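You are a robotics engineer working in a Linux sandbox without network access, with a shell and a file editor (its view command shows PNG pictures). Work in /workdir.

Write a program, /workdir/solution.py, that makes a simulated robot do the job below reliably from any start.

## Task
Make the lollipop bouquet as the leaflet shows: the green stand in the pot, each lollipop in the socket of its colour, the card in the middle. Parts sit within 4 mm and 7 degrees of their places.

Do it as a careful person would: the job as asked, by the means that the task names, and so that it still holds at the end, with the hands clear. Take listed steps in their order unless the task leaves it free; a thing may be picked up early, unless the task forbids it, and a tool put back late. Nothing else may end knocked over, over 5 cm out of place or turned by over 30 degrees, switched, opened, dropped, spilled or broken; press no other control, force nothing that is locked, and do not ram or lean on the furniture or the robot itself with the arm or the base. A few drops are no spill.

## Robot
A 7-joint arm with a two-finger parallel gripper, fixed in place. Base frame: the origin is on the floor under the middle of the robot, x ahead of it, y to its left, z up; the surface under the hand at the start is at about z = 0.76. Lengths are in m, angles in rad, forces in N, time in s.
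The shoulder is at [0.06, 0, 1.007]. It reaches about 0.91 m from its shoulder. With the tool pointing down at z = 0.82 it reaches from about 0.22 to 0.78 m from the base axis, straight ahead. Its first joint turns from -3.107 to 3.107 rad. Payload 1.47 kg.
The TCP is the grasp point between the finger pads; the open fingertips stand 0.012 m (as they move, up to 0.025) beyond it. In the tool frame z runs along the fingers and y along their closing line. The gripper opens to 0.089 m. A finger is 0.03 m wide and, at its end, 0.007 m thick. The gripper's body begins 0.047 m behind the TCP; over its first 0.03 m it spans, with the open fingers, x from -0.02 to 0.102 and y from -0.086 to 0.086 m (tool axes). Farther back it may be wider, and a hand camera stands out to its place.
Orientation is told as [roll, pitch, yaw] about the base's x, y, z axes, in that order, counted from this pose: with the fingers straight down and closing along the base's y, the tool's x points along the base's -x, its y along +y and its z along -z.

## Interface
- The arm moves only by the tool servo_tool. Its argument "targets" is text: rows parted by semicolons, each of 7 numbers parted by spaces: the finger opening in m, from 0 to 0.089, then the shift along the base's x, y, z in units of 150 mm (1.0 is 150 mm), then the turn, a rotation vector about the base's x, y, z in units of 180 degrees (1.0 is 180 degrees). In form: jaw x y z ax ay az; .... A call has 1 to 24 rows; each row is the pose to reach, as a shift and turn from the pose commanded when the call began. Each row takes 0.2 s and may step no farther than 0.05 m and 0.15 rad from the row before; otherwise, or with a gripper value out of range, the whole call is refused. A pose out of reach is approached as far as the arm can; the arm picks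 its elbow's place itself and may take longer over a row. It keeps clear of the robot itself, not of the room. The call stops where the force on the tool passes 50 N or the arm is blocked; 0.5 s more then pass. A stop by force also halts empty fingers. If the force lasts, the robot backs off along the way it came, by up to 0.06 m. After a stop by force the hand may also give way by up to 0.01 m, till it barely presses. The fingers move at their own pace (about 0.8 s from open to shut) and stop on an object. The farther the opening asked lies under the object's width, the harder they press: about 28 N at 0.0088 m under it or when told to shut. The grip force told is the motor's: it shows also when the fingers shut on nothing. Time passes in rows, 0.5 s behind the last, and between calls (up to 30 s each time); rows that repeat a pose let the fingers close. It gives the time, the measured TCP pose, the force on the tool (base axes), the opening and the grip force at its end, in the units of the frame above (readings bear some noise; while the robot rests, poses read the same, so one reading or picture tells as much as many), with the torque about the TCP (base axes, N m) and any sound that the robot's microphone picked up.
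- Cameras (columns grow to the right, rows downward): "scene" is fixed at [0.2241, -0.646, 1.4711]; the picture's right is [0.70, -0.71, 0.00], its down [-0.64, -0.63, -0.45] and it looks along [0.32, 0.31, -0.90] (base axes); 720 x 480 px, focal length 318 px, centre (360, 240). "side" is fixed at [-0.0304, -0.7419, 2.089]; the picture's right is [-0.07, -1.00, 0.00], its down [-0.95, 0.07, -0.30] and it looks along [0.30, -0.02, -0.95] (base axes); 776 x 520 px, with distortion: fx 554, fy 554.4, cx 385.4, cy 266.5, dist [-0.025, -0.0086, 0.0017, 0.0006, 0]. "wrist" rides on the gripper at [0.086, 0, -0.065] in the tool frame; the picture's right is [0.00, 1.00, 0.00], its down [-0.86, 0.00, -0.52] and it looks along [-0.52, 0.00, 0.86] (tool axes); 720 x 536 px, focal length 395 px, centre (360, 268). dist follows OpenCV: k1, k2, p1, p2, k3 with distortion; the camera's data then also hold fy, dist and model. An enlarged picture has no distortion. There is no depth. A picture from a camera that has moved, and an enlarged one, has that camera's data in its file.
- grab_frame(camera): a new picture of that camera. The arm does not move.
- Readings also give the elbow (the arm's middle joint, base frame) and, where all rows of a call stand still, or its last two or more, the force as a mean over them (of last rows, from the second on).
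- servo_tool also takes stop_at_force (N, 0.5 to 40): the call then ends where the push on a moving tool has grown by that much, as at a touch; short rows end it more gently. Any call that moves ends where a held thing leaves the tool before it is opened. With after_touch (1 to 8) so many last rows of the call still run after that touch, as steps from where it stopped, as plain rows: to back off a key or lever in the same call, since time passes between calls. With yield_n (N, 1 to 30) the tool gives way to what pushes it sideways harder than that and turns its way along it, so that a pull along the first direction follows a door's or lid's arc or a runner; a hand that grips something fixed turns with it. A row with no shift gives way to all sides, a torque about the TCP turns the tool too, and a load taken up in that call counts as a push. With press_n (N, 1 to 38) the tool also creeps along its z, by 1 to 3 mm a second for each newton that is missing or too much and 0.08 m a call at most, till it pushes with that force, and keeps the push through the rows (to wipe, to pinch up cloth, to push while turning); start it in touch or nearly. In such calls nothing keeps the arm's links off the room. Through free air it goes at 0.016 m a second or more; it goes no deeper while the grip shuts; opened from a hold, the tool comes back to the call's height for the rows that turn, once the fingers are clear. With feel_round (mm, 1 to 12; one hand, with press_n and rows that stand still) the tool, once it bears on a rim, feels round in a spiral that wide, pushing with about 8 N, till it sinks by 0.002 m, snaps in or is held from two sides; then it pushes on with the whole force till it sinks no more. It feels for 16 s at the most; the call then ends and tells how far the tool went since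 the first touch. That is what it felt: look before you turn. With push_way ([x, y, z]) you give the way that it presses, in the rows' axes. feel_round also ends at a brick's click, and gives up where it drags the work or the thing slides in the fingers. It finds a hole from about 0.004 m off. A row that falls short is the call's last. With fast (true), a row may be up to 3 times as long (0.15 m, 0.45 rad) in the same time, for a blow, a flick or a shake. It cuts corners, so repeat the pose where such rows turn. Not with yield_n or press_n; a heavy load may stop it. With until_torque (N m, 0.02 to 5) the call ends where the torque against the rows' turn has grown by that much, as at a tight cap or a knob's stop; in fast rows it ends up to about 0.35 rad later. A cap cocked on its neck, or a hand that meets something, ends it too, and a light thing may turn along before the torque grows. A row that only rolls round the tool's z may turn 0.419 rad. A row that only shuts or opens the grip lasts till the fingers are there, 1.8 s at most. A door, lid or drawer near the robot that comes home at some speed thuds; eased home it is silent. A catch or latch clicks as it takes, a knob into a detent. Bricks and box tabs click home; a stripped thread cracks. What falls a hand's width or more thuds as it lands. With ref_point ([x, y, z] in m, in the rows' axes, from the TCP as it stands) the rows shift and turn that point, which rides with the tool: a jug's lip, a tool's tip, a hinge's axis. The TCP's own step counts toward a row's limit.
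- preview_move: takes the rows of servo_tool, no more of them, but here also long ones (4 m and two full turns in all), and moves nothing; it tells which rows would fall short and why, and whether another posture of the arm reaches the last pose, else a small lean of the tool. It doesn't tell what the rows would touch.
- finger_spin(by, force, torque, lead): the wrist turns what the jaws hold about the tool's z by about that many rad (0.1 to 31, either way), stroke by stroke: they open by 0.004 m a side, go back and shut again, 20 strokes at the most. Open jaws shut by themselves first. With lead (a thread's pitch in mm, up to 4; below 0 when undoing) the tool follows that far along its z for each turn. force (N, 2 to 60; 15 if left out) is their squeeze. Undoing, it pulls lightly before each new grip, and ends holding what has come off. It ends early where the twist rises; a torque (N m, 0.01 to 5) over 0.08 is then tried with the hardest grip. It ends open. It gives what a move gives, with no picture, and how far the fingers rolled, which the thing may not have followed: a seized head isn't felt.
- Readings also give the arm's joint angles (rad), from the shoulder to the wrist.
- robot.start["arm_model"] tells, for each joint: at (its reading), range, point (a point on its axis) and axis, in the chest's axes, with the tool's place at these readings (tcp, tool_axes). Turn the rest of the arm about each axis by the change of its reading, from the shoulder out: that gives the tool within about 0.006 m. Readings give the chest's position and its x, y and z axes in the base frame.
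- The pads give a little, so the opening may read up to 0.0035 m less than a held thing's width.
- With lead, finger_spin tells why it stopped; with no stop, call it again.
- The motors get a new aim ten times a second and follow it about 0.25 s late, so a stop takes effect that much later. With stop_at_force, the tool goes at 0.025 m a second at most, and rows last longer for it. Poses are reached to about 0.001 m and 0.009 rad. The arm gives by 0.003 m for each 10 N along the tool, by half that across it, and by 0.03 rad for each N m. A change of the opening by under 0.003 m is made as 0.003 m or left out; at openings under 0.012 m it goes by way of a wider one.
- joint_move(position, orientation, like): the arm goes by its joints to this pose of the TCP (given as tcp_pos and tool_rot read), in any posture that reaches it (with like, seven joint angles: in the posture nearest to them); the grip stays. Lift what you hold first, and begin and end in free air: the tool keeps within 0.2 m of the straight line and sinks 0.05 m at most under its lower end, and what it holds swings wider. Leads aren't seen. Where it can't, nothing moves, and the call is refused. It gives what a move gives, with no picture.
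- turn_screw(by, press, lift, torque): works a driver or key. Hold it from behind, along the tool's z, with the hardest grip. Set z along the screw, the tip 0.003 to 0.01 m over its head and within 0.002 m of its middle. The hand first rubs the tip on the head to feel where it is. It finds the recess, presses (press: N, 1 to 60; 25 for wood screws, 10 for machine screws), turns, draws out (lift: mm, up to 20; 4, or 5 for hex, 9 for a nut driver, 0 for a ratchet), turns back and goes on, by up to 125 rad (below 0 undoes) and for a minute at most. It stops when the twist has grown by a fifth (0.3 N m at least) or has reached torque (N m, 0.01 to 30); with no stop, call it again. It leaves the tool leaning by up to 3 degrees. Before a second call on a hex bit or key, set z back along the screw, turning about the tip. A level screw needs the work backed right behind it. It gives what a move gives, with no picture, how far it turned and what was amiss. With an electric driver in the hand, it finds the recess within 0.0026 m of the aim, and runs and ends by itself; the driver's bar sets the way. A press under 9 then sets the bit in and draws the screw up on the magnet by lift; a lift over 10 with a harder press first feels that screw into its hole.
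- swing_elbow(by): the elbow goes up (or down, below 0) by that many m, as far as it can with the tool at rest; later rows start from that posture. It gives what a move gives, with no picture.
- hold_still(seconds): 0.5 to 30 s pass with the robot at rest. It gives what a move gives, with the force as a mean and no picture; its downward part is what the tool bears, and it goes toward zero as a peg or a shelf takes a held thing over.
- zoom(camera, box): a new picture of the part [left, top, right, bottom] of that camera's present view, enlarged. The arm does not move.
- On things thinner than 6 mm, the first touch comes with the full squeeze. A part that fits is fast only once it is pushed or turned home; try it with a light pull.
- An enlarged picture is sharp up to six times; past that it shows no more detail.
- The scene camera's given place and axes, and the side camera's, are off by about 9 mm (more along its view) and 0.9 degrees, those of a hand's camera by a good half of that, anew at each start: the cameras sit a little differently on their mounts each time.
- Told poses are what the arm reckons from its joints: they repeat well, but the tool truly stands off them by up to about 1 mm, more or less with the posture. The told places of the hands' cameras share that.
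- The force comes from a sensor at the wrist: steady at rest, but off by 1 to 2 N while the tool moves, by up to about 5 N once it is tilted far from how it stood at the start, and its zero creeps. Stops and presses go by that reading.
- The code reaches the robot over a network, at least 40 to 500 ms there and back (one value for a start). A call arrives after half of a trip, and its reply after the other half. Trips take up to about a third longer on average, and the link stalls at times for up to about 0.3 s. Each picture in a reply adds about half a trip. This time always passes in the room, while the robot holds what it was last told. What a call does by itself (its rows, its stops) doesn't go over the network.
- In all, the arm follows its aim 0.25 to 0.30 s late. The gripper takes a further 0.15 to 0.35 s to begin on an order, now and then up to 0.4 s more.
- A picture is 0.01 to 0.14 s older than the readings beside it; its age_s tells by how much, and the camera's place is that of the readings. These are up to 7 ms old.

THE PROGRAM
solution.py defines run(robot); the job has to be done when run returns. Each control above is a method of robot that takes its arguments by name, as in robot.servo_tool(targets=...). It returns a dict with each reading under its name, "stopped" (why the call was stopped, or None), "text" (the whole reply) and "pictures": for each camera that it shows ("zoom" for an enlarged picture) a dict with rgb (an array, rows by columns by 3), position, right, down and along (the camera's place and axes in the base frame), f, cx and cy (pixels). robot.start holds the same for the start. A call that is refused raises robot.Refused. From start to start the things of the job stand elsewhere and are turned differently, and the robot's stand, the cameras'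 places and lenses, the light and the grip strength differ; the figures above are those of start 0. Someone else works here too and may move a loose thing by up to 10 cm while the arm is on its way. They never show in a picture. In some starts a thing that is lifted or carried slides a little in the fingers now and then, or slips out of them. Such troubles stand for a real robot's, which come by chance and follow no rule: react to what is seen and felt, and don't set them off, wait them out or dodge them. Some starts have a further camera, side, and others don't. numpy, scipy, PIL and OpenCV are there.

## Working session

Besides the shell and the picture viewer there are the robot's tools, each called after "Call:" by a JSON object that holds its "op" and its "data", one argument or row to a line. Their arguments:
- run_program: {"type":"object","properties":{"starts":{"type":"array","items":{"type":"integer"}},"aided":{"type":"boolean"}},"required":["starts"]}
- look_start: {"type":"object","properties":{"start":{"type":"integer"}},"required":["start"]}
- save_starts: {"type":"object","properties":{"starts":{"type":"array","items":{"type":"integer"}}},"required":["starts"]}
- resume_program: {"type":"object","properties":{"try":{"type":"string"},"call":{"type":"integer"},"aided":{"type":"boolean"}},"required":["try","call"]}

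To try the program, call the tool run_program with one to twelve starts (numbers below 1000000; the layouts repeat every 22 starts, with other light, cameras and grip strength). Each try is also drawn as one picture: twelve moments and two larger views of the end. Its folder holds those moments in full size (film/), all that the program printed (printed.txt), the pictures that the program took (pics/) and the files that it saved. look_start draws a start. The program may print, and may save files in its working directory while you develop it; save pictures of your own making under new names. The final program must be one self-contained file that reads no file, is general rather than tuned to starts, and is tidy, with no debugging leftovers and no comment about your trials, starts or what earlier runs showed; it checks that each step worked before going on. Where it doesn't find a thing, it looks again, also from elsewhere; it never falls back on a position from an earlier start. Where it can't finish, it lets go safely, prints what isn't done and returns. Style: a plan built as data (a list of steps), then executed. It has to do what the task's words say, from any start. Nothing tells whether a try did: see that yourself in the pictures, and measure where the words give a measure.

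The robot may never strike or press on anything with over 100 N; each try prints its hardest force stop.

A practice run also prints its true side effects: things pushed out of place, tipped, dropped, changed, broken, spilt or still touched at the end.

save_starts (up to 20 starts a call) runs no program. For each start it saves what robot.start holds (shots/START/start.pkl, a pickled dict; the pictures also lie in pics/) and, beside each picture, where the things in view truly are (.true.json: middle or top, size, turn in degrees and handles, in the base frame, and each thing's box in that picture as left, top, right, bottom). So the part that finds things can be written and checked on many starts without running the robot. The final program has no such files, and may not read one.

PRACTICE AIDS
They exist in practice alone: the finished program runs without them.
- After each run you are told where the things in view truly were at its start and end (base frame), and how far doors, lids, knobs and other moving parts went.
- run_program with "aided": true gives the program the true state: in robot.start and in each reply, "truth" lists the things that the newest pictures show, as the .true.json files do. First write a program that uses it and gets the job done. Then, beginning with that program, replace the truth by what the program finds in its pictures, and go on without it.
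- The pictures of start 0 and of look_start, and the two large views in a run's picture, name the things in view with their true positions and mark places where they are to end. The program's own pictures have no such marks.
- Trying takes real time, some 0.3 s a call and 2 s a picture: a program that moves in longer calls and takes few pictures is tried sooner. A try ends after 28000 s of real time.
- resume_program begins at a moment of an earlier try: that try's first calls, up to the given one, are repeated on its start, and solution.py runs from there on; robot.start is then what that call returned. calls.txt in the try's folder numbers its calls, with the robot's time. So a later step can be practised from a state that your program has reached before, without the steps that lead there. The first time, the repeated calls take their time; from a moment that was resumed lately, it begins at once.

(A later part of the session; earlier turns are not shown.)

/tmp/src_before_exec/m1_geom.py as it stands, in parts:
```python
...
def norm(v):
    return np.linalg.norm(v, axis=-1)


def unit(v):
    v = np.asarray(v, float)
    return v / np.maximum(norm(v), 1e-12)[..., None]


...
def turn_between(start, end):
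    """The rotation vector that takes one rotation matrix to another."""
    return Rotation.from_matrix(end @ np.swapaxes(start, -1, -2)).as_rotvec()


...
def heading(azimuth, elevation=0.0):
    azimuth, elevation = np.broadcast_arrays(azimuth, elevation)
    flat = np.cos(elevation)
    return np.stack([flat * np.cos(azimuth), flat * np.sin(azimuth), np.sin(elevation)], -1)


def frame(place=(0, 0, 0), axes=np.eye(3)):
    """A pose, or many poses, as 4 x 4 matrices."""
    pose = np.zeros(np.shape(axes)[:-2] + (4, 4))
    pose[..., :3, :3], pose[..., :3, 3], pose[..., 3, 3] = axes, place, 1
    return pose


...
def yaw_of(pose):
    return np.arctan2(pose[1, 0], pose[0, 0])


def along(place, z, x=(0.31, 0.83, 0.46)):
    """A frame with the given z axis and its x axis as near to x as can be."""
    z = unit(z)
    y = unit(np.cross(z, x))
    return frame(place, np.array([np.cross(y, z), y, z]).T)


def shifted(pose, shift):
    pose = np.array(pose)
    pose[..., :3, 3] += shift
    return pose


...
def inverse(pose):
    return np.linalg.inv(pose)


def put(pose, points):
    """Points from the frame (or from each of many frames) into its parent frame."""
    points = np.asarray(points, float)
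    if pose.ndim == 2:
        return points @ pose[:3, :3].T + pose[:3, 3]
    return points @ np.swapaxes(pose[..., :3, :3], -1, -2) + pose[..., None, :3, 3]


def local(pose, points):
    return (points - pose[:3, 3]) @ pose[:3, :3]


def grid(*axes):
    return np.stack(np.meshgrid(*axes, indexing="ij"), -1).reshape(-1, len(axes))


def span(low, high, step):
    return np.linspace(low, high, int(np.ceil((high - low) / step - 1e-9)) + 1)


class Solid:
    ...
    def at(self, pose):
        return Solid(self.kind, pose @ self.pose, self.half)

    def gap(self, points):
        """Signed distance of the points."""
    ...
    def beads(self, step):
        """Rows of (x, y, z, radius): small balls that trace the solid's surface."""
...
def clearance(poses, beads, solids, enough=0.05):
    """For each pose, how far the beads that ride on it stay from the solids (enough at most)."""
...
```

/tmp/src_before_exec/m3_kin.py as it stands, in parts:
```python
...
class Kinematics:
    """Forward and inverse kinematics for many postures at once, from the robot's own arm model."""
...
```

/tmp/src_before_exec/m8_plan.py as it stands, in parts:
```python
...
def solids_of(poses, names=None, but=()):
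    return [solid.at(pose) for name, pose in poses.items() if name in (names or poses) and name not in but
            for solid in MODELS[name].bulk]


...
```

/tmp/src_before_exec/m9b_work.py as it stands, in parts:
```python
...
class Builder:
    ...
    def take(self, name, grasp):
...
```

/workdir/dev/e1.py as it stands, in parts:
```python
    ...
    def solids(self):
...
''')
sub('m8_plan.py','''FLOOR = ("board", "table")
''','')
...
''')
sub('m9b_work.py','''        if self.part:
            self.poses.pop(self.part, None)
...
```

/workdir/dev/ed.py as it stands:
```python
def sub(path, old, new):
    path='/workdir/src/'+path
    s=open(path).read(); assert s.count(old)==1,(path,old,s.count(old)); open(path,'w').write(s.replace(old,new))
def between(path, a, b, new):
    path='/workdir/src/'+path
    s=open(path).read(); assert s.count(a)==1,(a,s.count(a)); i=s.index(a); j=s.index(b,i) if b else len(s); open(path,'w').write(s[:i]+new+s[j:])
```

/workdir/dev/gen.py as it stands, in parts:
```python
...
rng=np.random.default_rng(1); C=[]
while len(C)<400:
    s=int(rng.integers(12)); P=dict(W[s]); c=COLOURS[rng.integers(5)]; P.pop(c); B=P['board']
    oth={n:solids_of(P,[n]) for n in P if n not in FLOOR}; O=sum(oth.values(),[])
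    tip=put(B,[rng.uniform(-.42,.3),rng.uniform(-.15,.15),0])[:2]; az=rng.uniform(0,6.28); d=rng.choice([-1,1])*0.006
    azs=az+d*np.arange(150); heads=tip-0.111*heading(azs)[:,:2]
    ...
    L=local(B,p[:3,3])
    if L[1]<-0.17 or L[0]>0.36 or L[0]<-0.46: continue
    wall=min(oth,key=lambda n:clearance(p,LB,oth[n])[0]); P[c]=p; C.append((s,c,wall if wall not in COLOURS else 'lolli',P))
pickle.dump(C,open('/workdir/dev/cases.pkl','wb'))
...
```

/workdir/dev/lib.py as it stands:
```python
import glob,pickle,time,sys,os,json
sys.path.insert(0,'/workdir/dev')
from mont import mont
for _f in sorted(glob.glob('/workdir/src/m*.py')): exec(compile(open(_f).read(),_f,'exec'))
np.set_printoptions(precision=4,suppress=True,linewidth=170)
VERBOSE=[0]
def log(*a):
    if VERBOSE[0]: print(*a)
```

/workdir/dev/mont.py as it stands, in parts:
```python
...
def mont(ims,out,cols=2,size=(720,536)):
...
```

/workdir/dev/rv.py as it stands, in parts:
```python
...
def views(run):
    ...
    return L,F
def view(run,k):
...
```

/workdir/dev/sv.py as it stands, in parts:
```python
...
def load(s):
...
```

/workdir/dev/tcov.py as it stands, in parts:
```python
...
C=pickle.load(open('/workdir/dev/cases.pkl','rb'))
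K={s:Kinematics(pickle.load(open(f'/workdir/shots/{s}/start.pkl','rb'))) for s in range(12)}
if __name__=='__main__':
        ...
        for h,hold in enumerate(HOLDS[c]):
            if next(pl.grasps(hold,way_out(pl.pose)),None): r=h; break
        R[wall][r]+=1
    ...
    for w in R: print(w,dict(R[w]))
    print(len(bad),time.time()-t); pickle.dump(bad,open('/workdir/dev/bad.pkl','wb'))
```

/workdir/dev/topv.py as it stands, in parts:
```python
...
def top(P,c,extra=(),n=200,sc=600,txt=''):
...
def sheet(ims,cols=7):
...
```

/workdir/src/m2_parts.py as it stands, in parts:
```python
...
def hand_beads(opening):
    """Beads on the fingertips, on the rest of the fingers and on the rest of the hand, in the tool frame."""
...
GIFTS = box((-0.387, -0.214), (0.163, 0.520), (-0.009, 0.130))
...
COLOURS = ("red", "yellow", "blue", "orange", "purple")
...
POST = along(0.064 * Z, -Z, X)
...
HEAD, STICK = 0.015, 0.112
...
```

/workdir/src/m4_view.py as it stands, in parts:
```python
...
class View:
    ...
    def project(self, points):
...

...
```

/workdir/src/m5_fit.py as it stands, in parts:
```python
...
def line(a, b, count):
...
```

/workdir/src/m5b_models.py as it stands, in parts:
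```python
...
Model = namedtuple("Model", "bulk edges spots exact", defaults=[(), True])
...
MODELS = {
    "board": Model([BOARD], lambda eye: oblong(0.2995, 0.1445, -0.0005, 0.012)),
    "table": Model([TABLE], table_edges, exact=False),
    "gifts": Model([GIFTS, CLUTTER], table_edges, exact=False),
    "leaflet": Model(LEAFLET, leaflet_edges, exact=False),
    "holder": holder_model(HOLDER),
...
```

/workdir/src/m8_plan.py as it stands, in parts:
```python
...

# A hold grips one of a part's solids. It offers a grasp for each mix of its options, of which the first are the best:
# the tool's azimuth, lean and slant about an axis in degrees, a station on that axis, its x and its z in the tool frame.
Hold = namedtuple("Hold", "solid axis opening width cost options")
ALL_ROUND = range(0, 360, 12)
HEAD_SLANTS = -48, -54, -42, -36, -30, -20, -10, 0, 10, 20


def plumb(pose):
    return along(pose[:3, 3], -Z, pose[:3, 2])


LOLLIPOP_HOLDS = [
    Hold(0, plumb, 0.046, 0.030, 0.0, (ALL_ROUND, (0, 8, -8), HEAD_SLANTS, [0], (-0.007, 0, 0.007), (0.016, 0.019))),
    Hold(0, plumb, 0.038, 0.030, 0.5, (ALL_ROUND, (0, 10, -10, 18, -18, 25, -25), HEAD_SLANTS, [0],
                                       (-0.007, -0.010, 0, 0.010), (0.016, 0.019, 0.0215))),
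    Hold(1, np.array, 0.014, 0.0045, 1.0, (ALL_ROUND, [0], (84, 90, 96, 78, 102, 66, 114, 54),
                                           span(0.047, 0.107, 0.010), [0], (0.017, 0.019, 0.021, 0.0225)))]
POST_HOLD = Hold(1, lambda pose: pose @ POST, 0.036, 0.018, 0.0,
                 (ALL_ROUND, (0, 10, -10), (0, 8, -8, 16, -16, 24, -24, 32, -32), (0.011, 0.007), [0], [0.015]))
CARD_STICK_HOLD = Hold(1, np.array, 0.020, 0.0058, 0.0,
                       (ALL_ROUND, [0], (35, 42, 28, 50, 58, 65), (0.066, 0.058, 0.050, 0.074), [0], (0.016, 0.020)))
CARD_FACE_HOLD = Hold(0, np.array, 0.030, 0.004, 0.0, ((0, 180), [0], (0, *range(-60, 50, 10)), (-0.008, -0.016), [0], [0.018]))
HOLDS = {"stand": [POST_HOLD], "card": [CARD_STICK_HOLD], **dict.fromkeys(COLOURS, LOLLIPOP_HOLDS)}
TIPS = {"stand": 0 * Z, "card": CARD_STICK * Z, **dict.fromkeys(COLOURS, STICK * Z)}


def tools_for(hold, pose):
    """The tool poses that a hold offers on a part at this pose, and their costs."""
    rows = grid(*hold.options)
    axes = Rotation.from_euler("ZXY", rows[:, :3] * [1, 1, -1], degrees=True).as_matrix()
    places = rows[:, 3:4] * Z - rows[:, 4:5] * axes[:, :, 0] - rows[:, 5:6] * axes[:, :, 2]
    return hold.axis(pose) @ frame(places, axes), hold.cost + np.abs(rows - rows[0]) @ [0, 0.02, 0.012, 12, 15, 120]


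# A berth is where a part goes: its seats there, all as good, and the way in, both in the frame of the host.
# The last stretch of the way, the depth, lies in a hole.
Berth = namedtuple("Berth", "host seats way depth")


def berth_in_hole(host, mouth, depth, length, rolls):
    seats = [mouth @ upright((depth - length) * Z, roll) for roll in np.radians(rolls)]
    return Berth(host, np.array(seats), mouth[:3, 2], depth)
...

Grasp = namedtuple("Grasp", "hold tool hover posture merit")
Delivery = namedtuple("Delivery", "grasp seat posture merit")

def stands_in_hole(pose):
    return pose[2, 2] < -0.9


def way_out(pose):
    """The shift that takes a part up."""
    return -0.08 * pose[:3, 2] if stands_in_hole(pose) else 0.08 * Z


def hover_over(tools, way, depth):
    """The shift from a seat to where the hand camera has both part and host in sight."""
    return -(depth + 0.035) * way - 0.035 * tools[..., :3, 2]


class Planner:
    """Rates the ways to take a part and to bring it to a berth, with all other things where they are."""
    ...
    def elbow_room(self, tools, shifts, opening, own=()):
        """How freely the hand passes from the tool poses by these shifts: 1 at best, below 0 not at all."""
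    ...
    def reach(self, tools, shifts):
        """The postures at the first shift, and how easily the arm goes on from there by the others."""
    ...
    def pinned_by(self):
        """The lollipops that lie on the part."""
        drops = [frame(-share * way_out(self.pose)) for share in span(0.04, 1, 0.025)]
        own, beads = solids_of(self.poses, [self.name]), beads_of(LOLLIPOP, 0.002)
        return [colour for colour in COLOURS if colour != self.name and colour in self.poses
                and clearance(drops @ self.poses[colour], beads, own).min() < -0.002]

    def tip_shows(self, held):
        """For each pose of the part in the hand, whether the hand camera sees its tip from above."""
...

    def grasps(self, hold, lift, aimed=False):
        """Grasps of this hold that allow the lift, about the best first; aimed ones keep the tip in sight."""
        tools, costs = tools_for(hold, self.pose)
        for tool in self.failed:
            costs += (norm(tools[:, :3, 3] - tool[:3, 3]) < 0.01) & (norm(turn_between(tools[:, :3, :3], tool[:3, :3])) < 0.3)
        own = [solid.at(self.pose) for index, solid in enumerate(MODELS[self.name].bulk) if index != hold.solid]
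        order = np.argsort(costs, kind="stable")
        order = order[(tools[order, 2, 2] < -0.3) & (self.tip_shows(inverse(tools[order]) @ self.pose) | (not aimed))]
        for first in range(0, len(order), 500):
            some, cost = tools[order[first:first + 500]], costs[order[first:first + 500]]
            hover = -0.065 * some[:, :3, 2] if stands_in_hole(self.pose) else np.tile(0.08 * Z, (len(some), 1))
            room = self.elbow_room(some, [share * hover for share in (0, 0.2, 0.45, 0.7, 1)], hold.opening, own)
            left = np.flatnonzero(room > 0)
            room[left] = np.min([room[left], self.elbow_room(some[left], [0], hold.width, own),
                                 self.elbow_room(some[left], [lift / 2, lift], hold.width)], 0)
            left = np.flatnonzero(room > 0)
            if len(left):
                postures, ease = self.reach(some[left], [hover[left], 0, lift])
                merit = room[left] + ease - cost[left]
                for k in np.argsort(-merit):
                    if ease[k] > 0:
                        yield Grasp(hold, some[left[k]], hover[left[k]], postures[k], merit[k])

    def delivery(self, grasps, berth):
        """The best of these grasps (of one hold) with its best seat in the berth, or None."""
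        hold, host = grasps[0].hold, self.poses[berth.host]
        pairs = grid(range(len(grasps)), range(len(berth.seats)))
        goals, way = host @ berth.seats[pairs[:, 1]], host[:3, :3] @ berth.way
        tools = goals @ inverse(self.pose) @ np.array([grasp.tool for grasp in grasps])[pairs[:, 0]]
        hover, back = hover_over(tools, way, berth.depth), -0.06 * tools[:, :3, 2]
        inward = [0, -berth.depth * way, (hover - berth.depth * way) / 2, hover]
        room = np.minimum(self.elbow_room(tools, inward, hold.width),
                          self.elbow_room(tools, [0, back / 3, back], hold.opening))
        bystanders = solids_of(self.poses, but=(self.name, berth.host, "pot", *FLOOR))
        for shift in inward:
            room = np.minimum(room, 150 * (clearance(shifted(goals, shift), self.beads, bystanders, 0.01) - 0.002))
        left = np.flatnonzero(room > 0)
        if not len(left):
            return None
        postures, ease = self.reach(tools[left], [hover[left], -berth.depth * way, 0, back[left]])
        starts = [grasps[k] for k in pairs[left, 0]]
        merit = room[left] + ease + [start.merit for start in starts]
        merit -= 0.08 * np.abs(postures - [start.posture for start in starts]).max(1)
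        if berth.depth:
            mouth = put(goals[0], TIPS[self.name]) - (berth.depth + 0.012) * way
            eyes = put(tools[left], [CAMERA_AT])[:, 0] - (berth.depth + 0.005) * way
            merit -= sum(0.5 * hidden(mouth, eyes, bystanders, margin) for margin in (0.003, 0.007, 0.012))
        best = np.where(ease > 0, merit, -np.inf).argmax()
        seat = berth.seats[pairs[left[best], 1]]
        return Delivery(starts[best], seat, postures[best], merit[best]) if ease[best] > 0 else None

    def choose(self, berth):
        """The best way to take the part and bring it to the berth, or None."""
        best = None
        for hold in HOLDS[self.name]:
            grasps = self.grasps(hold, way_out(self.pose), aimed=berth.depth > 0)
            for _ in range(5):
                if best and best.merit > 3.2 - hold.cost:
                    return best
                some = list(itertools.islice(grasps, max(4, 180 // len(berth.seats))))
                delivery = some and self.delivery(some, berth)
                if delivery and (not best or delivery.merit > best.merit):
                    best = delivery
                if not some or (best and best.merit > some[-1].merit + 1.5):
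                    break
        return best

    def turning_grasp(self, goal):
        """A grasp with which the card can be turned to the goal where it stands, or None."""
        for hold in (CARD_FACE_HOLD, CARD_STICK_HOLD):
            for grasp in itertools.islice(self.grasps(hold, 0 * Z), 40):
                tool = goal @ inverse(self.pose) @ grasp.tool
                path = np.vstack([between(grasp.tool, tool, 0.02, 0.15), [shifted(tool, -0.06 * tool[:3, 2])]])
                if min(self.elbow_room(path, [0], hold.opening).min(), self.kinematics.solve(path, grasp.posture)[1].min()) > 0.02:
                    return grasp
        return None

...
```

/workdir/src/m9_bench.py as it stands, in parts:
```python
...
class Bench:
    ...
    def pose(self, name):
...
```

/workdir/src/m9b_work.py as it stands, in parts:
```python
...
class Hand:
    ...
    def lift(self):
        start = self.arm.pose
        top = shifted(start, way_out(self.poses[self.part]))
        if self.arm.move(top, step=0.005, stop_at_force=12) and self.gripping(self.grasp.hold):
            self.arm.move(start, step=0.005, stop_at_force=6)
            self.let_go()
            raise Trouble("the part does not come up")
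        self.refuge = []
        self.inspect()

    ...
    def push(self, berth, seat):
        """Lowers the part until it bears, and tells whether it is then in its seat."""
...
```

View /workdir/pics/a.png

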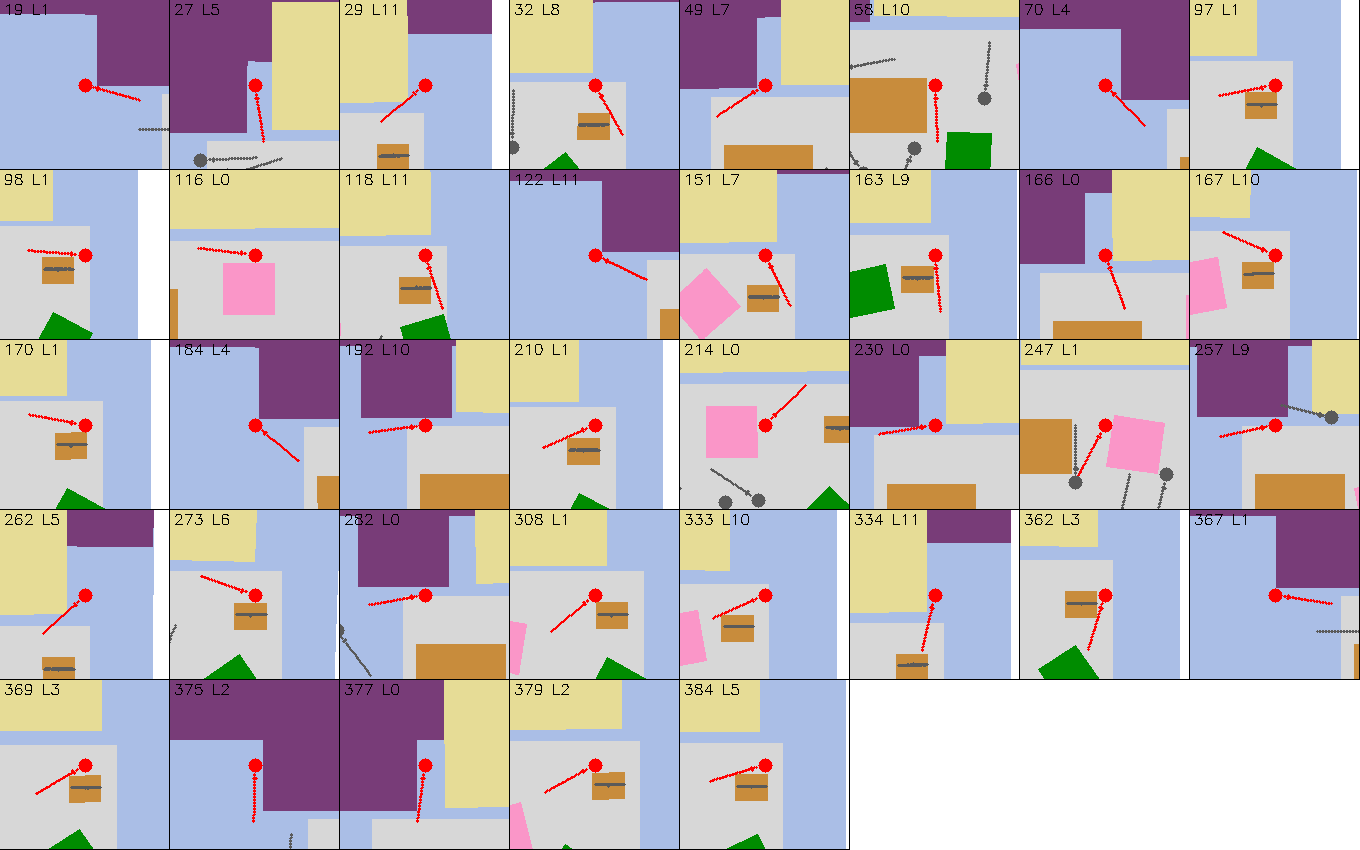

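```bash
cd /workdir && rm -f pics/a.png && cat > dev/t3.py <<'E'
import sys; sys.path.insert(0,'/workdir/dev')
from topv import *
W=pickle.load(open('/workdir/dev/worlds.pkl','rb')); ims=[]
for s,P in W.items():
    P['gifts']=P['table']; P['mid']=P['board']@frame((-.06,.0,0)); MODELS['mid']=Model([],None)
    ims.append(top(P,'mid',n=340,sc=400,txt=f'L{s}')[70:270])
sheet(ims,4)
E
python3 dev/t3.py
```

```text
(no output)
```

View /workdir/pics/a.png

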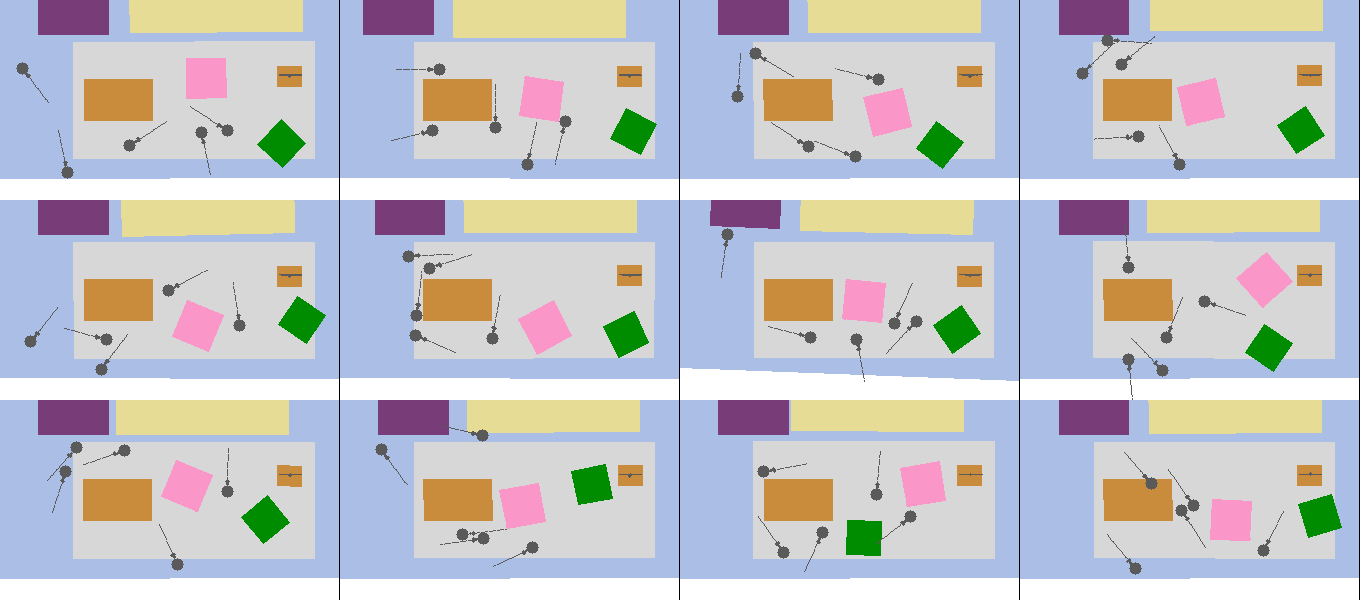

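```bash
cd /workdir && grep -h "== carry" runs/01[567]*/log.txt | awk '$3!="stand" && $3!="card" {print $4,$5,$6}' | sort | uniq -c; cat > dev/e2.py <<'E'
import sys; sys.path.insert(0,'/workdir/dev')
from ed import *
between('m8_plan.py','# A hold grips one','HOLDS = {','''# A hold grips one of a part's solids. It offers a grasp for each mix of its options, of which the first are the best:
# the tool's azimuth, lean and slant about an axis in degrees, a station on that axis, its x and its z in the tool frame,
# and whether the tool comes in along its own z (1) or from above (0).
Hold = namedtuple("Hold", "solid axis opening width cost options")
ALL_ROUND, FINELY_ROUND = range(0, 360, 12), range(0, 360, 3)
HEAD_SLANTS = -48, -54, -42, -36, -30, -20, -10, 0, 10, 20
MOST_GRASPS = 25000


def plumb(pose):
    return along(pose[:3, 3], -Z, pose[:3, 2])


def either_way(most, step):
    return sorted(span(-most, most, step), key=abs)


LOLLIPOP_HOLDS = [
    Hold(0, plumb, 0.046, 0.030, 0.0, (ALL_ROUND, (0, 8, -8), HEAD_SLANTS, [0], (-0.007, 0, 0.007), (0.016, 0.019), [0])),
    Hold(0, plumb, 0.038, 0.030, 0.5, (ALL_ROUND, (0, 10, -10, 18, -18, 25, -25), HEAD_SLANTS, [0],
                                       (-0.007, -0.010, 0, 0.010), (0.016, 0.019, 0.0215), [0])),
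    Hold(1, np.array, 0.014, 0.0045, 1.0, (ALL_ROUND, [0], (84, 90, 96, 78, 102, 66, 114, 54),
                                           span(0.047, 0.107, 0.010), [0], (0.017, 0.019, 0.021, 0.0225), [0])),
    Hold(0, plumb, 0.036, 0.030, 1.5, (FINELY_ROUND, either_way(36, 4), either_way(65, 5), [0],
                                       either_way(0.012, 0.003), span(0.016, 0.022, 0.002), (0, 1))),
    Hold(1, np.array, 0.010, 0.0045, 2.0, (FINELY_ROUND, [0], np.add(90, either_way(60, 5)), span(0.038, 0.109, 0.004),
                                           either_way(0.012, 0.004), span(0.017, 0.023, 0.002), (0, 1)))]
POST_HOLD = Hold(1, lambda pose: pose @ POST, 0.036, 0.018, 0.0,
                 (ALL_ROUND, (0, 10, -10), either_way(32, 8), (0.011, 0.007), [0], [0.015], [0]))
CARD_STICK_HOLD = Hold(1, np.array, 0.020, 0.0058, 0.0,
                       (ALL_ROUND, [0], (35, 42, 28, 50, 58, 65), (0.066, 0.058, 0.050, 0.074), [0], (0.016, 0.020), [1]))
CARD_FACE_HOLD = Hold(0, np.array, 0.030, 0.004, 0.0, ((0, 180), [0], either_way(60, 10), (-0.008, -0.016), [0], [0.018], [1]))
''')
between('m8_plan.py','def tools_for','# A berth is','''def tools_for(hold, pose):
    """The tool poses that a hold offers on a part at this pose, the directions they come from, and their costs."""
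    counts = [len(option) for option in hold.options]
    mixes = np.arange(np.prod(counts))
    if len(mixes) > MOST_GRASPS:
        mixes = np.r_[0, np.random.default_rng(0).choice(mixes, MOST_GRASPS)]
    rows = np.transpose([np.take(*pair) for pair in zip(hold.options, np.unravel_index(mixes, counts))])
    axes = Rotation.from_euler("ZXY", rows[:, :3] * [1, 1, -1], degrees=True).as_matrix()
    places = rows[:, 3:4] * Z - rows[:, 4:5] * axes[:, :, 0] - rows[:, 5:6] * axes[:, :, 2]
    tools = hold.axis(pose) @ frame(places, axes)
    ways = np.where(rows[:, 6:], -tools[:, :3, 2], unit(Z - tools[:, 2:3, 1] * tools[:, :3, 1]))
    return tools, ways, hold.cost + np.abs(rows - rows[0]) @ [0, 0.02, 0.012, 12, 15, 120, 0.2]


''')
sub('m8_plan.py','''Grasp = namedtuple("Grasp", "hold tool hover posture merit")''','''Grasp = namedtuple("Grasp", "hold tool hover lift posture merit")''')
between('m8_plan.py','def way_out','def hover_over','')
sub('m8_plan.py','''        drops = [frame(-share * way_out(self.pose)) for share in span(0.04, 1, 0.025)]''','''        drops = [frame(-depth * Z) for depth in span(0.003, 0.08, 0.002)]''')
between('m8_plan.py','    def grasps(','    def delivery','''    def lifts(self, hovers):
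        """The shifts that take the part up: out of its hole, else as the hand came, if that drags it into nothing."""
        if stands_in_hole(self.pose):
            return np.tile(-0.08 * self.pose[:3, 2], (len(hovers), 1))
        fixed = solids_of(self.poses, but=(self.name, *COLOURS))
        poses = np.broadcast_to(self.pose, (len(hovers), 4, 4))
        room = [clearance(shifted(poses, share * hovers), self.beads, fixed) for share in (0, 0.15, 0.4, 0.7, 1)]
        return np.where((np.min(room, 0) > room[0] - 0.001)[:, None] & (hovers[:, 2:] > 0.055), hovers, 0.08 * Z)

    def grasps(self, hold, lifted=True, aimed=False):
        """Grasps of this hold, about the best first; aimed ones keep the tip in sight."""
        tools, ways, costs = tools_for(hold, self.pose)
        for tool in self.failed:
            costs += (norm(tools[:, :3, 3] - tool[:3, 3]) < 0.01) & (norm(turn_between(tools[:, :3, :3], tool[:3, :3])) < 0.3)
        own = solids_of(self.poses, [self.name])
        order = np.argsort(costs, kind="stable")
        order = order[(tools[order, 2, 2] < -0.3) & (self.tip_shows(inverse(tools[order]) @ self.pose) | (not aimed))]
        for batch in np.array_split(order, len(order) // 500 + 1):
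            hovers = ways[batch] * (0.065 if stands_in_hole(self.pose) else 0.08)
            room = self.elbow_room(tools[batch], [share * hovers for share in (0, 0.2, 0.45, 0.7, 1)], hold.opening, own)
            batch, hovers, room = batch[room > 0], hovers[room > 0], room[room > 0]
            if not len(batch):
                continue
            some, lifts = tools[batch], self.lifts(hovers) * lifted
            room = np.min([room, self.elbow_room(some, [0], hold.width, own[:hold.solid] + own[hold.solid + 1:]),
                           self.elbow_room(some, [lifts / 2, lifts], hold.width)], 0)
            postures, ease = self.reach(some, [hovers, 0, lifts])
            merit = room + ease - costs[batch]
            for k in np.argsort(-merit):
                if min(room[k], ease[k]) > 0:
                    yield Grasp(hold, some[k], hovers[k], lifts[k], postures[k], merit[k])

''')
sub('m8_plan.py','self.grasps(hold, way_out(self.pose), aimed=berth.depth > 0)','self.grasps(hold, aimed=berth.depth > 0)')
sub('m8_plan.py','self.grasps(hold, 0 * Z)','self.grasps(hold, lifted=False)')
sub('m8_plan.py','''        for hold in HOLDS[self.name]:
            grasps =''','''        for hold in HOLDS[self.name]:
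            if best and hold.cost > 1:
                break
            grasps =''')
sub('m9b_work.py','shifted(start, way_out(self.poses[self.part]))','shifted(start, self.grasp.lift)')
E
python3 dev/e2.py; sed -i 's/next(pl.grasps(hold,way_out(pl.pose)),None)/next(pl.grasps(hold),None)/' dev/tcov.py
sed -i 's/rng.uniform(-.42,.3),rng.uniform(-.15,.15)/rng.uniform(-.42,.1),rng.uniform(-.15,.19)/; s/L\[0\]>0.36/L[0]>0.13 or L[1]>0.2/; s/while len(C)<400/while len(C)<300/' dev/gen.py
sed -i "s/wall=min(oth,key=lambda n:clearance(p,LB,oth\[n\])\[0\]); /wall=min(oth,key=lambda n:clearance(p,LB,oth[n])[0])\n    if wall not in ('gifts','leaflet') and rng.random()<0.6: continue\n    /" dev/gen.py; python3 dev/gen.py; python3 dev/tcov.py; rm -f pics/a.png; python3 dev/topv.py
```

```text
      4 board 0 0.038
      8 board 0 0.046
      7 board 1 0.014
      8 stand 0 0.038
     59 stand 0 0.046
      1 stand 1 0.014
Counter({'lolli': 85, 'gifts': 76, 'holder': 70, 'pot': 53, 'leaflet': 12, 'stand': 4})
gifts {'none': 21, 2: 25, 4: 16, 1: 8, 0: 4, 3: 2}
pot {0: 19, 1: 28, 4: 1, 2: 5}
lolli {1: 15, 4: 1, 0: 66, 2: 3}
leaflet {1: 6, 2: 2, 3: 2, 0: 1, 4: 1}
holder {1: 40, 0: 24, 2: 6}
stand {0: 3, 1: 1}
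21 268.5203537940979
```

View /workdir/pics/a.png

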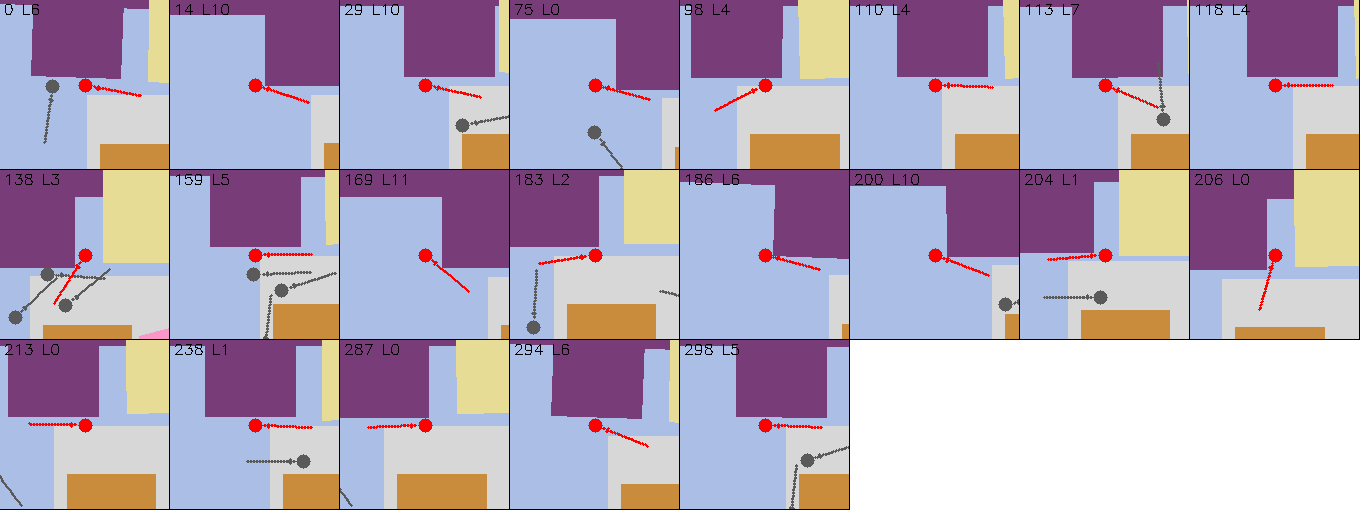

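```bash
cd /workdir && cat > dev/t4.py <<'E'
import sys; sys.path.insert(0,'/workdir/dev')
from tcov import *
bad=pickle.load(open('/workdir/dev/bad.pkl','rb'))
def mk(hold,pose,rows):
    axes = Rotation.from_euler("ZXY", rows[:, :3] * [1, 1, -1], degrees=True).as_matrix()
    places = rows[:, 3:4] * Z - rows[:, 4:5] * axes[:, :, 0] - rows[:, 5:6] * axes[:, :, 2]
    return hold.axis(pose) @ frame(places, axes)
def parts(pl,tools,op,own):
    tips, blades, body = hand_beads(op)
    tests = [(tips, pl.floor, 0.0005), (tips, own, 0.001), (tips, pl.others, 0.0012),(blades, own, 0.001), (blades, pl.others, 0.0012),(body, own, 0.003), (body, pl.others, 0.004), (body, pl.floor, 0.005)]
    return np.array([clearance(tools,b,s,0.012)-l for b,s,l in tests]).T
rng=np.random.default_rng(0)
for i in bad[:14]:
    s,c,wall,P=C[i]; pl=Planner(K[s],P,c); own=solids_of(P,[c]); print(i,'L',s,(local(P['board'],P[c][:3,3])*1e3).round(),'r %.2f'%norm(P[c][:2,3]))
    for hold in LOLLIPOP_HOLDS[3:]:
        lo,hi=np.array([[min(o),max(o)] for o in hold.options[:6]]).T
        rows=rng.uniform(lo,hi,(3000,6))
        for it in range(9):
            T=mk(hold,P[c],rows); p=parts(pl,T,hold.opening,own); m=np.minimum(p.min(1),(-0.3-T[:,2,2])*.1)
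            k=np.argsort(-m)[:400]; e=pl.kinematics.postures(T[k])[1]; m[k]-=0.01*(e<0.03); k=k[np.argsort(-m[k])[:30]]; best=rows[k]
            r=(rows[k[0]],p[k[0]],m[k[0]],T[k[0]])
            rows=np.vstack([best,np.clip(np.repeat(best,15,0)+rng.normal(size=(450,6))*(hi-lo)*[.15,1,.6,1,1,1]*0.15*0.75**it,lo,hi)])
        print('   ',hold.solid,'%.1f'%(r[2]*1e3),(r[0]*[1,1,1,1e3,1e3,1e3]).round(),(r[1]*1e3).round(1),'z',(P['board'][:3,:3].T@r[3][:3,2]).round(2))
E
python3 dev/t4.py
```

```text
0 L 6 [-305.  166.    6.] r 0.84
    0 -0.1 [259. -21. -65.   0. -12.  22.] [ 1.4  0.1 -0.1  3.   9.   9.   0.3  2.1] z [ 0.16  0.91 -0.39]
    1 -0.7 [  3.   0. 117.  68.  12.  23.] [-0.7  1.8  4.6  4.3  5.2  9.  -0.6  7. ] z [-0.46  0.13 -0.88]
14 L 10 [-408.  165.    6.] r 0.88
    0 0.3 [349.  29.   1.   0.  10.  22.] [ 0.3  2.2 10.6  3.6 10.8  9.   0.8  7. ] z [ 0.03  0.49 -0.87]
    1 -0.1 [ 43.   0.  80.  44. -12.  23.] [-0.1  1.8 -0.1  5.7  5.   9.   0.9  4.6] z [ 0.29  0.61 -0.74]
29 L 10 [-348.  147.    6.] r 0.84
    0 0.6 [258. -23. -65.   0. -12.  22.] [0.9 0.6 0.6 3.2 9.7 9.  8.  1.6] z [ 0.16  0.91 -0.39]
    1 1.3 [ 43.   0.  57.  39. -12.  23.] [ 1.3  1.8 10.8  1.6 10.8  9.   1.5  2.2] z [ 0.64  0.45 -0.63]
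75 L 0 [-430.  172.    6.] r 0.89
    0 2.2 [247. -18. -47.   0. -12.  22.] [ 2.4  2.2 10.8  3.5 10.8  9.   2.8  7. ] z [ 0.11  0.75 -0.65]
    1 -2.9 [ 42.   0.  81.  69. -12.  23.] [-2.9  1.8 -2.9  5.7  1.8  9.  -2.6  2.5] z [ 0.24  0.62 -0.74]
98 L 4 [-247.  148.   15.] r 0.88
    0 -2.4 [320. -20.  15.   0.  -9.  22.] [-2.4 -1.6 -2.1  3.6  1.6  9.  -2.1  7. ] z [-0.19  0.37 -0.91]
    1 0.5 [341.   0. 106.  80.  12.  23.] [ 0.5  1.8 10.8  5.2 10.8  9.   6.2  7. ] z [ 0.25  0.49 -0.84]
110 L 4 [-315.  147.    6.] r 0.90
    0 -0.1 [264. -25. -65.   0. -12.  22.] [ 0.  -0.1 -0.   3.6  9.1  9.   6.5  0.8] z [ 0.12  0.92 -0.38]
    1 -3.4 [ 22.   0. 102. 108.  12.  23.] [-3.4  1.8  3.4  5.7  5.3  9.  -3.3  7. ] z [-0.21  0.37 -0.9 ]
113 L 7 [-326.  147.    6.] r 0.77
    0 0.6 [247. -22. -65.   0. -11.  22.] [0.7 0.7 0.6 1.3 9.6 9.  8.  1.4] z [ 0.16  0.91 -0.39]
    1 -1.0 [ 13.   0.  88.  84. -12.  23.] [-1.   1.8 -1.   6.2 -0.5  9.  -0.6  7. ] z [ 0.1   0.21 -0.97]
118 L 4 [-336.  148.    6.] r 0.90
    0 -0.0 [268. -25. -65.   0. -12.  22.] [-0.  -0.   0.1  3.6  9.2  9.   8.   0.8] z [ 0.15  0.91 -0.38]
    1 -3.9 [48.  0. 87. 38. 10. 22.] [-3.9 -2.7  3.  -1.8  7.   9.  -2.1 -3.6] z [ 0.02  0.74 -0.67]
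138 L 3 [-195.  187.    6.] r 0.84
    0 -1.0 [ 26. -29.  -4.   0.  10.  22.] [-1.   2.2  1.2  3.6 -0.3  9.  -0.9  7. ] z [-0.31  0.38 -0.87]
    1 -1.2 [  2.   0. 109.  81.  12.  22.] [-1.1  1.8 -1.2  4.5 -1.2  9.   1.2  7. ] z [ 0.22  0.28 -0.93]
159 L 5 [-311.  148.    9.] r 0.81
    0 0.9 [93. 16. 24.  0. -5. 22.] [1.  0.9 2.3 3.6 6.3 9.  1.4 7. ] z [ 0.27  0.4  -0.88]
    1 -5.1 [ 40.   0.  63.  38. -10.  23.] [-5.1  1.3  1.7 -0.3  1.5  9.  -5.1  1.2] z [ 0.35  0.57 -0.74]
169 L 11 [-421.  188.    6.] r 0.92
    0 2.2 [232. -18. -65.   0. -12.  22.] [2.7 2.2 4.1 3.5 4.9 9.  4.4 3.4] z [ 0.16  0.9  -0.4 ]
    1 -2.0 [ 25.   0. 110.  73.  12.  23.] [-2.   1.8 -1.9  4.8  3.3  9.  -1.4  1.3] z [-0.08  0.59 -0.81]
183 L 2 [-222.  147.   15.] r 0.81
    0 2.4 [ 70.  18. -50.   0.  -8.  22.] [5.7 2.4 3.1 3.7 8.5 9.  4.5 7. ] z [-0.54  0.58 -0.61]
    1 0.0 [332.   0. 109.  96.  12.  23.] [ 0.   1.8 10.8  4.9 10.8  9.   0.1  7. ] z [ 0.38  0.5  -0.78]
186 L 6 [-424.  185.    6.] r 0.89
    0 -1.2 [154. -32.  -0.   0. -11.  22.] [-1.2  2.2 10.8  3.4  9.4  9.  -0.5  7. ] z [-0.11  0.53 -0.84]
    1 -0.7 [ 42.   0.  80.  49. -12.  23.] [-0.7  1.8 -0.7  5.6  3.9  9.  -0.6  4.6] z [ 0.26  0.62 -0.74]
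200 L 10 [-411.  166.    6.] r 0.88
    0 0.1 [266. -25. -65.   0. -12.  22.] [0.1 1.1 0.1 3.6 3.7 9.  8.  0.9] z [ 0.43  0.81 -0.38]
    1 0.2 [ 42.   0.  81.  43. -12.  23.] [0.3 1.8 0.2 5.7 5.3 9.  0.6 6. ] z [ 0.3   0.59 -0.75]
```

```bash
cd /workdir && cat > dev/e3.py <<'E'
import sys; sys.path.insert(0,'/workdir/dev')
from ed import *
sub('m8_plan.py','''POST_HOLD = Hold(''','''SHOVE = Hold(0, plumb, 0.0, 0.0, 0.0, (FINELY_ROUND, either_way(40, 5), either_way(60, 5), [0],
                                       either_way(0.021, 0.003), span(0.014, 0.032, 0.002), (0, 1)))
POST_HOLD = Hold(''')
sub('m8_plan.py','''    """The tool poses that a hold offers on a part at this pose, the directions they come from, and their costs."""''',
'''    """The tool poses that a hold offers on a part at this pose, their hovers and lifts (both shifts) and their costs."""''')
between('m8_plan.py','    ways = np.where(rows[:, 6:]','# A berth is','''    hovers = 0.08 * np.where(rows[:, 6:], -tools[:, :3, 2], unit(Z - tools[:, 2:3, 1] * tools[:, :3, 1]))
    lifts = np.where(rows[:, 6:], hovers, 0.08 * Z)
    if stands_in_hole(pose):
        lifts[:] = -0.08 * pose[:3, 2]
    return tools, hovers, lifts, hold.cost + np.abs(rows - rows[0]) @ [0, 0.02, 0.012, 12, 15, 120, 0.2]


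''')
sub('m8_plan.py','''def stands_in_hole(pose):
    return pose[2, 2] < -0.9


''','')
sub('m8_plan.py','def either_way','''def stands_in_hole(pose):
    return pose[2, 2] < -0.9


def either_way''')
between('m8_plan.py','    def lifts(self','    def delivery','''    def drags(self, lifts, beads):
        """Whether each lift runs these beads of the part into something that cannot roll away."""
        fixed = solids_of(self.poses, but=(self.name, *COLOURS))
        poses = np.broadcast_to(self.pose, (len(lifts), 4, 4))
        room = [clearance(shifted(poses, share * lifts), beads, fixed, 0.0) for share in (0, 0.15, 0.4, 0.7, 1)]
        return np.min(room, 0) < room[0] - 0.0025

    def sift(self, hold, tools, hovers, lifts, costs, beads):
        """Those of these grasps that hand and arm can make, about the best first."""
        for tool in self.failed:
            costs += (norm(tools[:, :3, 3] - tool[:3, 3]) < 0.01) & (norm(turn_between(tools[:, :3, :3], tool[:3, :3])) < 0.3)
        own = solids_of(self.poses, [self.name])
        order = np.argsort(costs, kind="stable")
        order = order[(tools[order, 2, 2] < -0.3) & np.isfinite(costs[order])]
        for batch in np.array_split(order, len(order) // 500 + 1):
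            room = self.elbow_room(tools[batch], [share * hovers[batch] for share in (0, 0.2, 0.45, 0.7, 1)], hold.opening, own)
            batch, room = batch[room > 0], room[room > 0]
            if not len(batch):
                continue
            some, lift = tools[batch], lifts[batch]
            room = np.min([room, self.elbow_room(some, [0], hold.width, own[:hold.solid] + own[hold.solid + 1:]),
                           self.elbow_room(some, [lift / 3, lift / 1.5, lift], hold.width), ~self.drags(lift, beads)], 0)
            postures, ease = self.reach(some, [hovers[batch], 0, lift])
            merit = room + ease - costs[batch]
            for k in np.argsort(-merit):
                if min(room[k], ease[k]) > 0:
                    yield Grasp(hold, some[k], hovers[batch[k]], lift[k], postures[k], merit[k])

    def grasps(self, hold, lifted=True, aimed=False):
        """Grasps of this hold; aimed ones keep the tip in sight."""
        tools, hovers, lifts, costs = tools_for(hold, self.pose)
        if aimed:
            costs[~self.tip_shows(inverse(tools) @ self.pose)] = np.inf
        return self.sift(hold, tools, hovers, lifts * lifted, costs, self.beads)

    def shoves(self):
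        """Ways to push a lollipop's head into the open with the shut fingers, as grasps whose lift is the push."""
        tools, hovers, _, costs = tools_for(SHOVE, self.pose)
        chance, head = np.random.default_rng(0), self.pose[:3, 3]
        ways, lengths = heading(chance.uniform(0, 2 * np.pi, len(tools))), chance.uniform(0.03, 0.08, (len(tools), 1))
        fingers = put(tools, np.vstack(hand_beads(0.0)[:2])[:, :3]) - head
        ahead = (fingers * ways[:, None]).sum(-1)
        aside = norm(fingers - ahead[..., None] * ways[:, None])
        touch = np.where(aside < HEAD, ahead + np.sqrt(np.abs(HEAD ** 2 - aside ** 2)), -1)
        glance = aside[np.arange(len(tools)), touch.argmax(1)]
        ends = head + lengths * ways
        room = np.min([solid.gap(ends) for solid in self.others], 0) - HEAD
        costs = 0.3 * costs + 100 * glance - 50 * np.minimum(room, 0.05) + 5 * lengths[:, 0]
        near_edge = local(self.poses["table"], ends)[:, 1] < -0.12
        costs[(glance > 0.009) | (touch.max(1) < 0) | (room < 0.01) | near_edge] = np.inf
        tools = shifted(tools, -(touch.max(1, keepdims=True) + 0.006) * ways)
        return self.sift(SHOVE, tools, hovers, (lengths + 0.006) * ways, costs, self.beads[:1])

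''')
E
python3 dev/e3.py; cat > dev/t5.py <<'E'
import sys; sys.path.insert(0,'/workdir/dev')
from tcov import *
from topv import *
bad=pickle.load(open('/workdir/dev/bad.pkl','rb')); ims=[]
for i in bad:
    s,c,wall,P=C[i]; P=dict(P); out=[]; t=time.time()
    for it in range(3):
        pl=Planner(K[s],P,c); g=next(pl.shoves(),None)
        if not g: out.append('none'); break
        if it==0: ims.append(top(P,c,[(np.c_[put(T,b[:,:3]),b[:,3]],col) for b in [hand_beads(0.0)[0]] for T,col in ((g.tool,(0,0,0)),(shifted(g.tool,g.lift),(0,0,255)))],n=170,sc=700,txt=str(i)))
        p=P[c]; head=p[:3,3]+g.lift-0.006*unit(g.lift); tip=put(p,STICK*Z)
        for h in np.linspace(p[:3,3],head,20): tip=h+STICK*unit(tip-h)
        P[c]=along(head,tip-head,Z); pl=Planner(K[s],P,c)
        r=next((h for h,hold in enumerate(HOLDS[c][:3]) if next(pl.grasps(hold),None)),None)
        out.append(f'm{g.merit:.1f} L{norm(g.lift)*1e3:.0f} ->{r}')
        if r is not None: break
    print(i,out,'%.0fs'%(time.time()-t))
sheet(ims,8)
E
rm -f pics/a.png; python3 dev/t5.py
```

```text
0 ['none'] 2s
14 ['m1.2 L73 ->None', 'none'] 12s
29 ['m0.6 L37 ->None', 'none'] 5s
75 ['m-0.0 L40 ->None', 'none'] 10s
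98 ['none'] 2s
110 ['none'] 1s
113 ['none'] 2s
118 ['none'] 1s
138 ['none'] 1s
159 ['none'] 1s
169 ['none'] 3s
183 ['m0.8 L72 ->0'] 2s
186 ['m1.1 L46 ->None', 'm1.8 L36 ->None', 'none'] 21s
200 ['m1.6 L45 ->None', 'none'] 11s
204 ['none'] 2s
206 ['none'] 1s
213 ['m0.1 L78 ->0'] 1s
238 ['none'] 2s
287 ['m0.9 L73 ->0'] 1s
294 ['none'] 1s
298 ['none'] 2s
```

```bash
cd /workdir && cat > dev/t6.py <<'E'
import sys; sys.path.insert(0,'/workdir/dev')
from tcov import *
from rv import view
W=pickle.load(open('/workdir/dev/worlds.pkl','rb'))
print([round(max(norm(P[c][:2,3]) for c in COLOURS),2) for P in W.values()])
print([(s,round(norm(put(P['board'],[-.33,.148,0])[:2]),2), round(np.degrees(yaw_of(P['board'])))) for s,P in W.items()])
print([round(norm(C[i][3][C[i][1]][:2,3]),2) for i in pickle.load(open('/workdir/dev/bad.pkl','rb'))])
from rv import views
for run,c,s in (('016_start3','yellow',3),('017_start28','blue',6)):
    L,F=views(run); kin=Kinematics(pickle.load(open(f'/workdir/shots/{s}/start.pkl','rb')))
    for k in (6,len(L)-1):
        P=L[k]['poses']; pl=Planner(kin,P,c)
        print(run,k,[ (lambda g:g and round(g.merit,2))(next(pl.grasps(h),None)) for h in HOLDS[c]], (lambda g:g and (round(g.merit,2),P['board'][:3,:3].T@g.lift))(next(pl.shoves(),None)))
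E
python3 dev/t6.py
```

```text
[np.float64(0.81), np.float64(0.74), np.float64(0.8), np.float64(0.82), np.float64(0.73), np.float64(0.77), np.float64(0.85), np.float64(0.69), np.float64(0.76), np.float64(0.68), np.float64(0.75), np.float64(0.71)]
[(0, np.float64(0.84), -135), (1, np.float64(0.83), -135), (2, np.float64(0.84), -135), (3, np.float64(0.83), -135), (4, np.float64(0.9), -135), (5, np.float64(0.81), -135), (6, np.float64(0.83), -133), (7, np.float64(0.77), -135), (8, np.float64(0.79), -135), (9, np.float64(0.66), -45), (10, np.float64(0.84), -135), (11, np.float64(0.85), -135)]
[np.float64(0.84), np.float64(0.88), np.float64(0.84), np.float64(0.89), np.float64(0.88), np.float64(0.9), np.float64(0.77), np.float64(0.9), np.float64(0.84), np.float64(0.81), np.float64(0.92), np.float64(0.81), np.float64(0.89), np.float64(0.88), np.float64(0.82), np.float64(0.85), np.float64(0.82), np.float64(0.83), np.float64(0.81), np.float64(0.85), np.float64(0.82)]
016_start3 6 [None, None, None, None, np.float64(-2.37)] None
016_start3 94 [None, None, None, None, None] None
017_start28 6 [None, np.float64(-1.46), None, np.float64(-1.79), np.float64(-2.82)] (np.float64(0.9), array([-0.0741, -0.0108,  0.    ]))
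017_start28 87 [None, None, None, None, None] (np.float64(0.89), array([-0.0741, -0.0108,  0.    ]))
```

```bash
cd /workdir && rm -f pics/a.png && cat > dev/t7.py <<'E'
import sys; sys.path.insert(0,'/workdir/dev')
from rv import *
run='016_start3'; L,F=views(run); ims=[]
for k in (0,1,2,len(L)-6):
    v=view(run,k); P=L[6]['poses'] if k<6 else L[-1]['poses']; im=v.rgb.copy()
    s=GIFTS.at(P['table']); c=put(s.pose,grid(*[(-1,1)]*3)*s.half); u=v.project(c)
    for a in range(8):
        for b in (1,2,4):
            if a&b==0 and np.abs(u[[a,a|b]]).max()<5000: cv2.line(im,tuple(u[a].astype(int).tolist()),tuple(u[a|b].astype(int).tolist()),(0,255,0),1)
    x,y=np.clip(v.project(P['yellow'][:3,3]),[160,130],[560,400]).astype(int); ims.append(cv2.resize(im[y-130:y+130,x-160:x+160],(640,520),interpolation=cv2.INTER_CUBIC))
    print(k,local(P['table'],put(P['yellow'],[[0,0,0],[0,0,STICK]]))*1e3,local(P['board'],put(P['yellow'],[[0,0,0],[0,0,STICK]]))*1e3)
mont(ims,'/workdir/pics/a.png',2,(640,520))
E
python3 dev/t7.py | tail -8
```

```text
 [-154.2354  141.2847    8.2021]] [[-266.2669  149.9314   14.2836]
 [-154.7648  141.3123    8.2021]]
2 [[-265.7359  149.9254   14.2836]
 [-154.2354  141.2847    8.2021]] [[-266.2669  149.9314   14.2836]
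 [-154.7648  141.3123    8.2021]]
89 [[-265.118   149.9194   14.1304]
 [-154.9005  147.4805   -5.6219]] [[-265.649   149.9255   14.1304]
 [-155.431   147.5079   -5.6219]]
```

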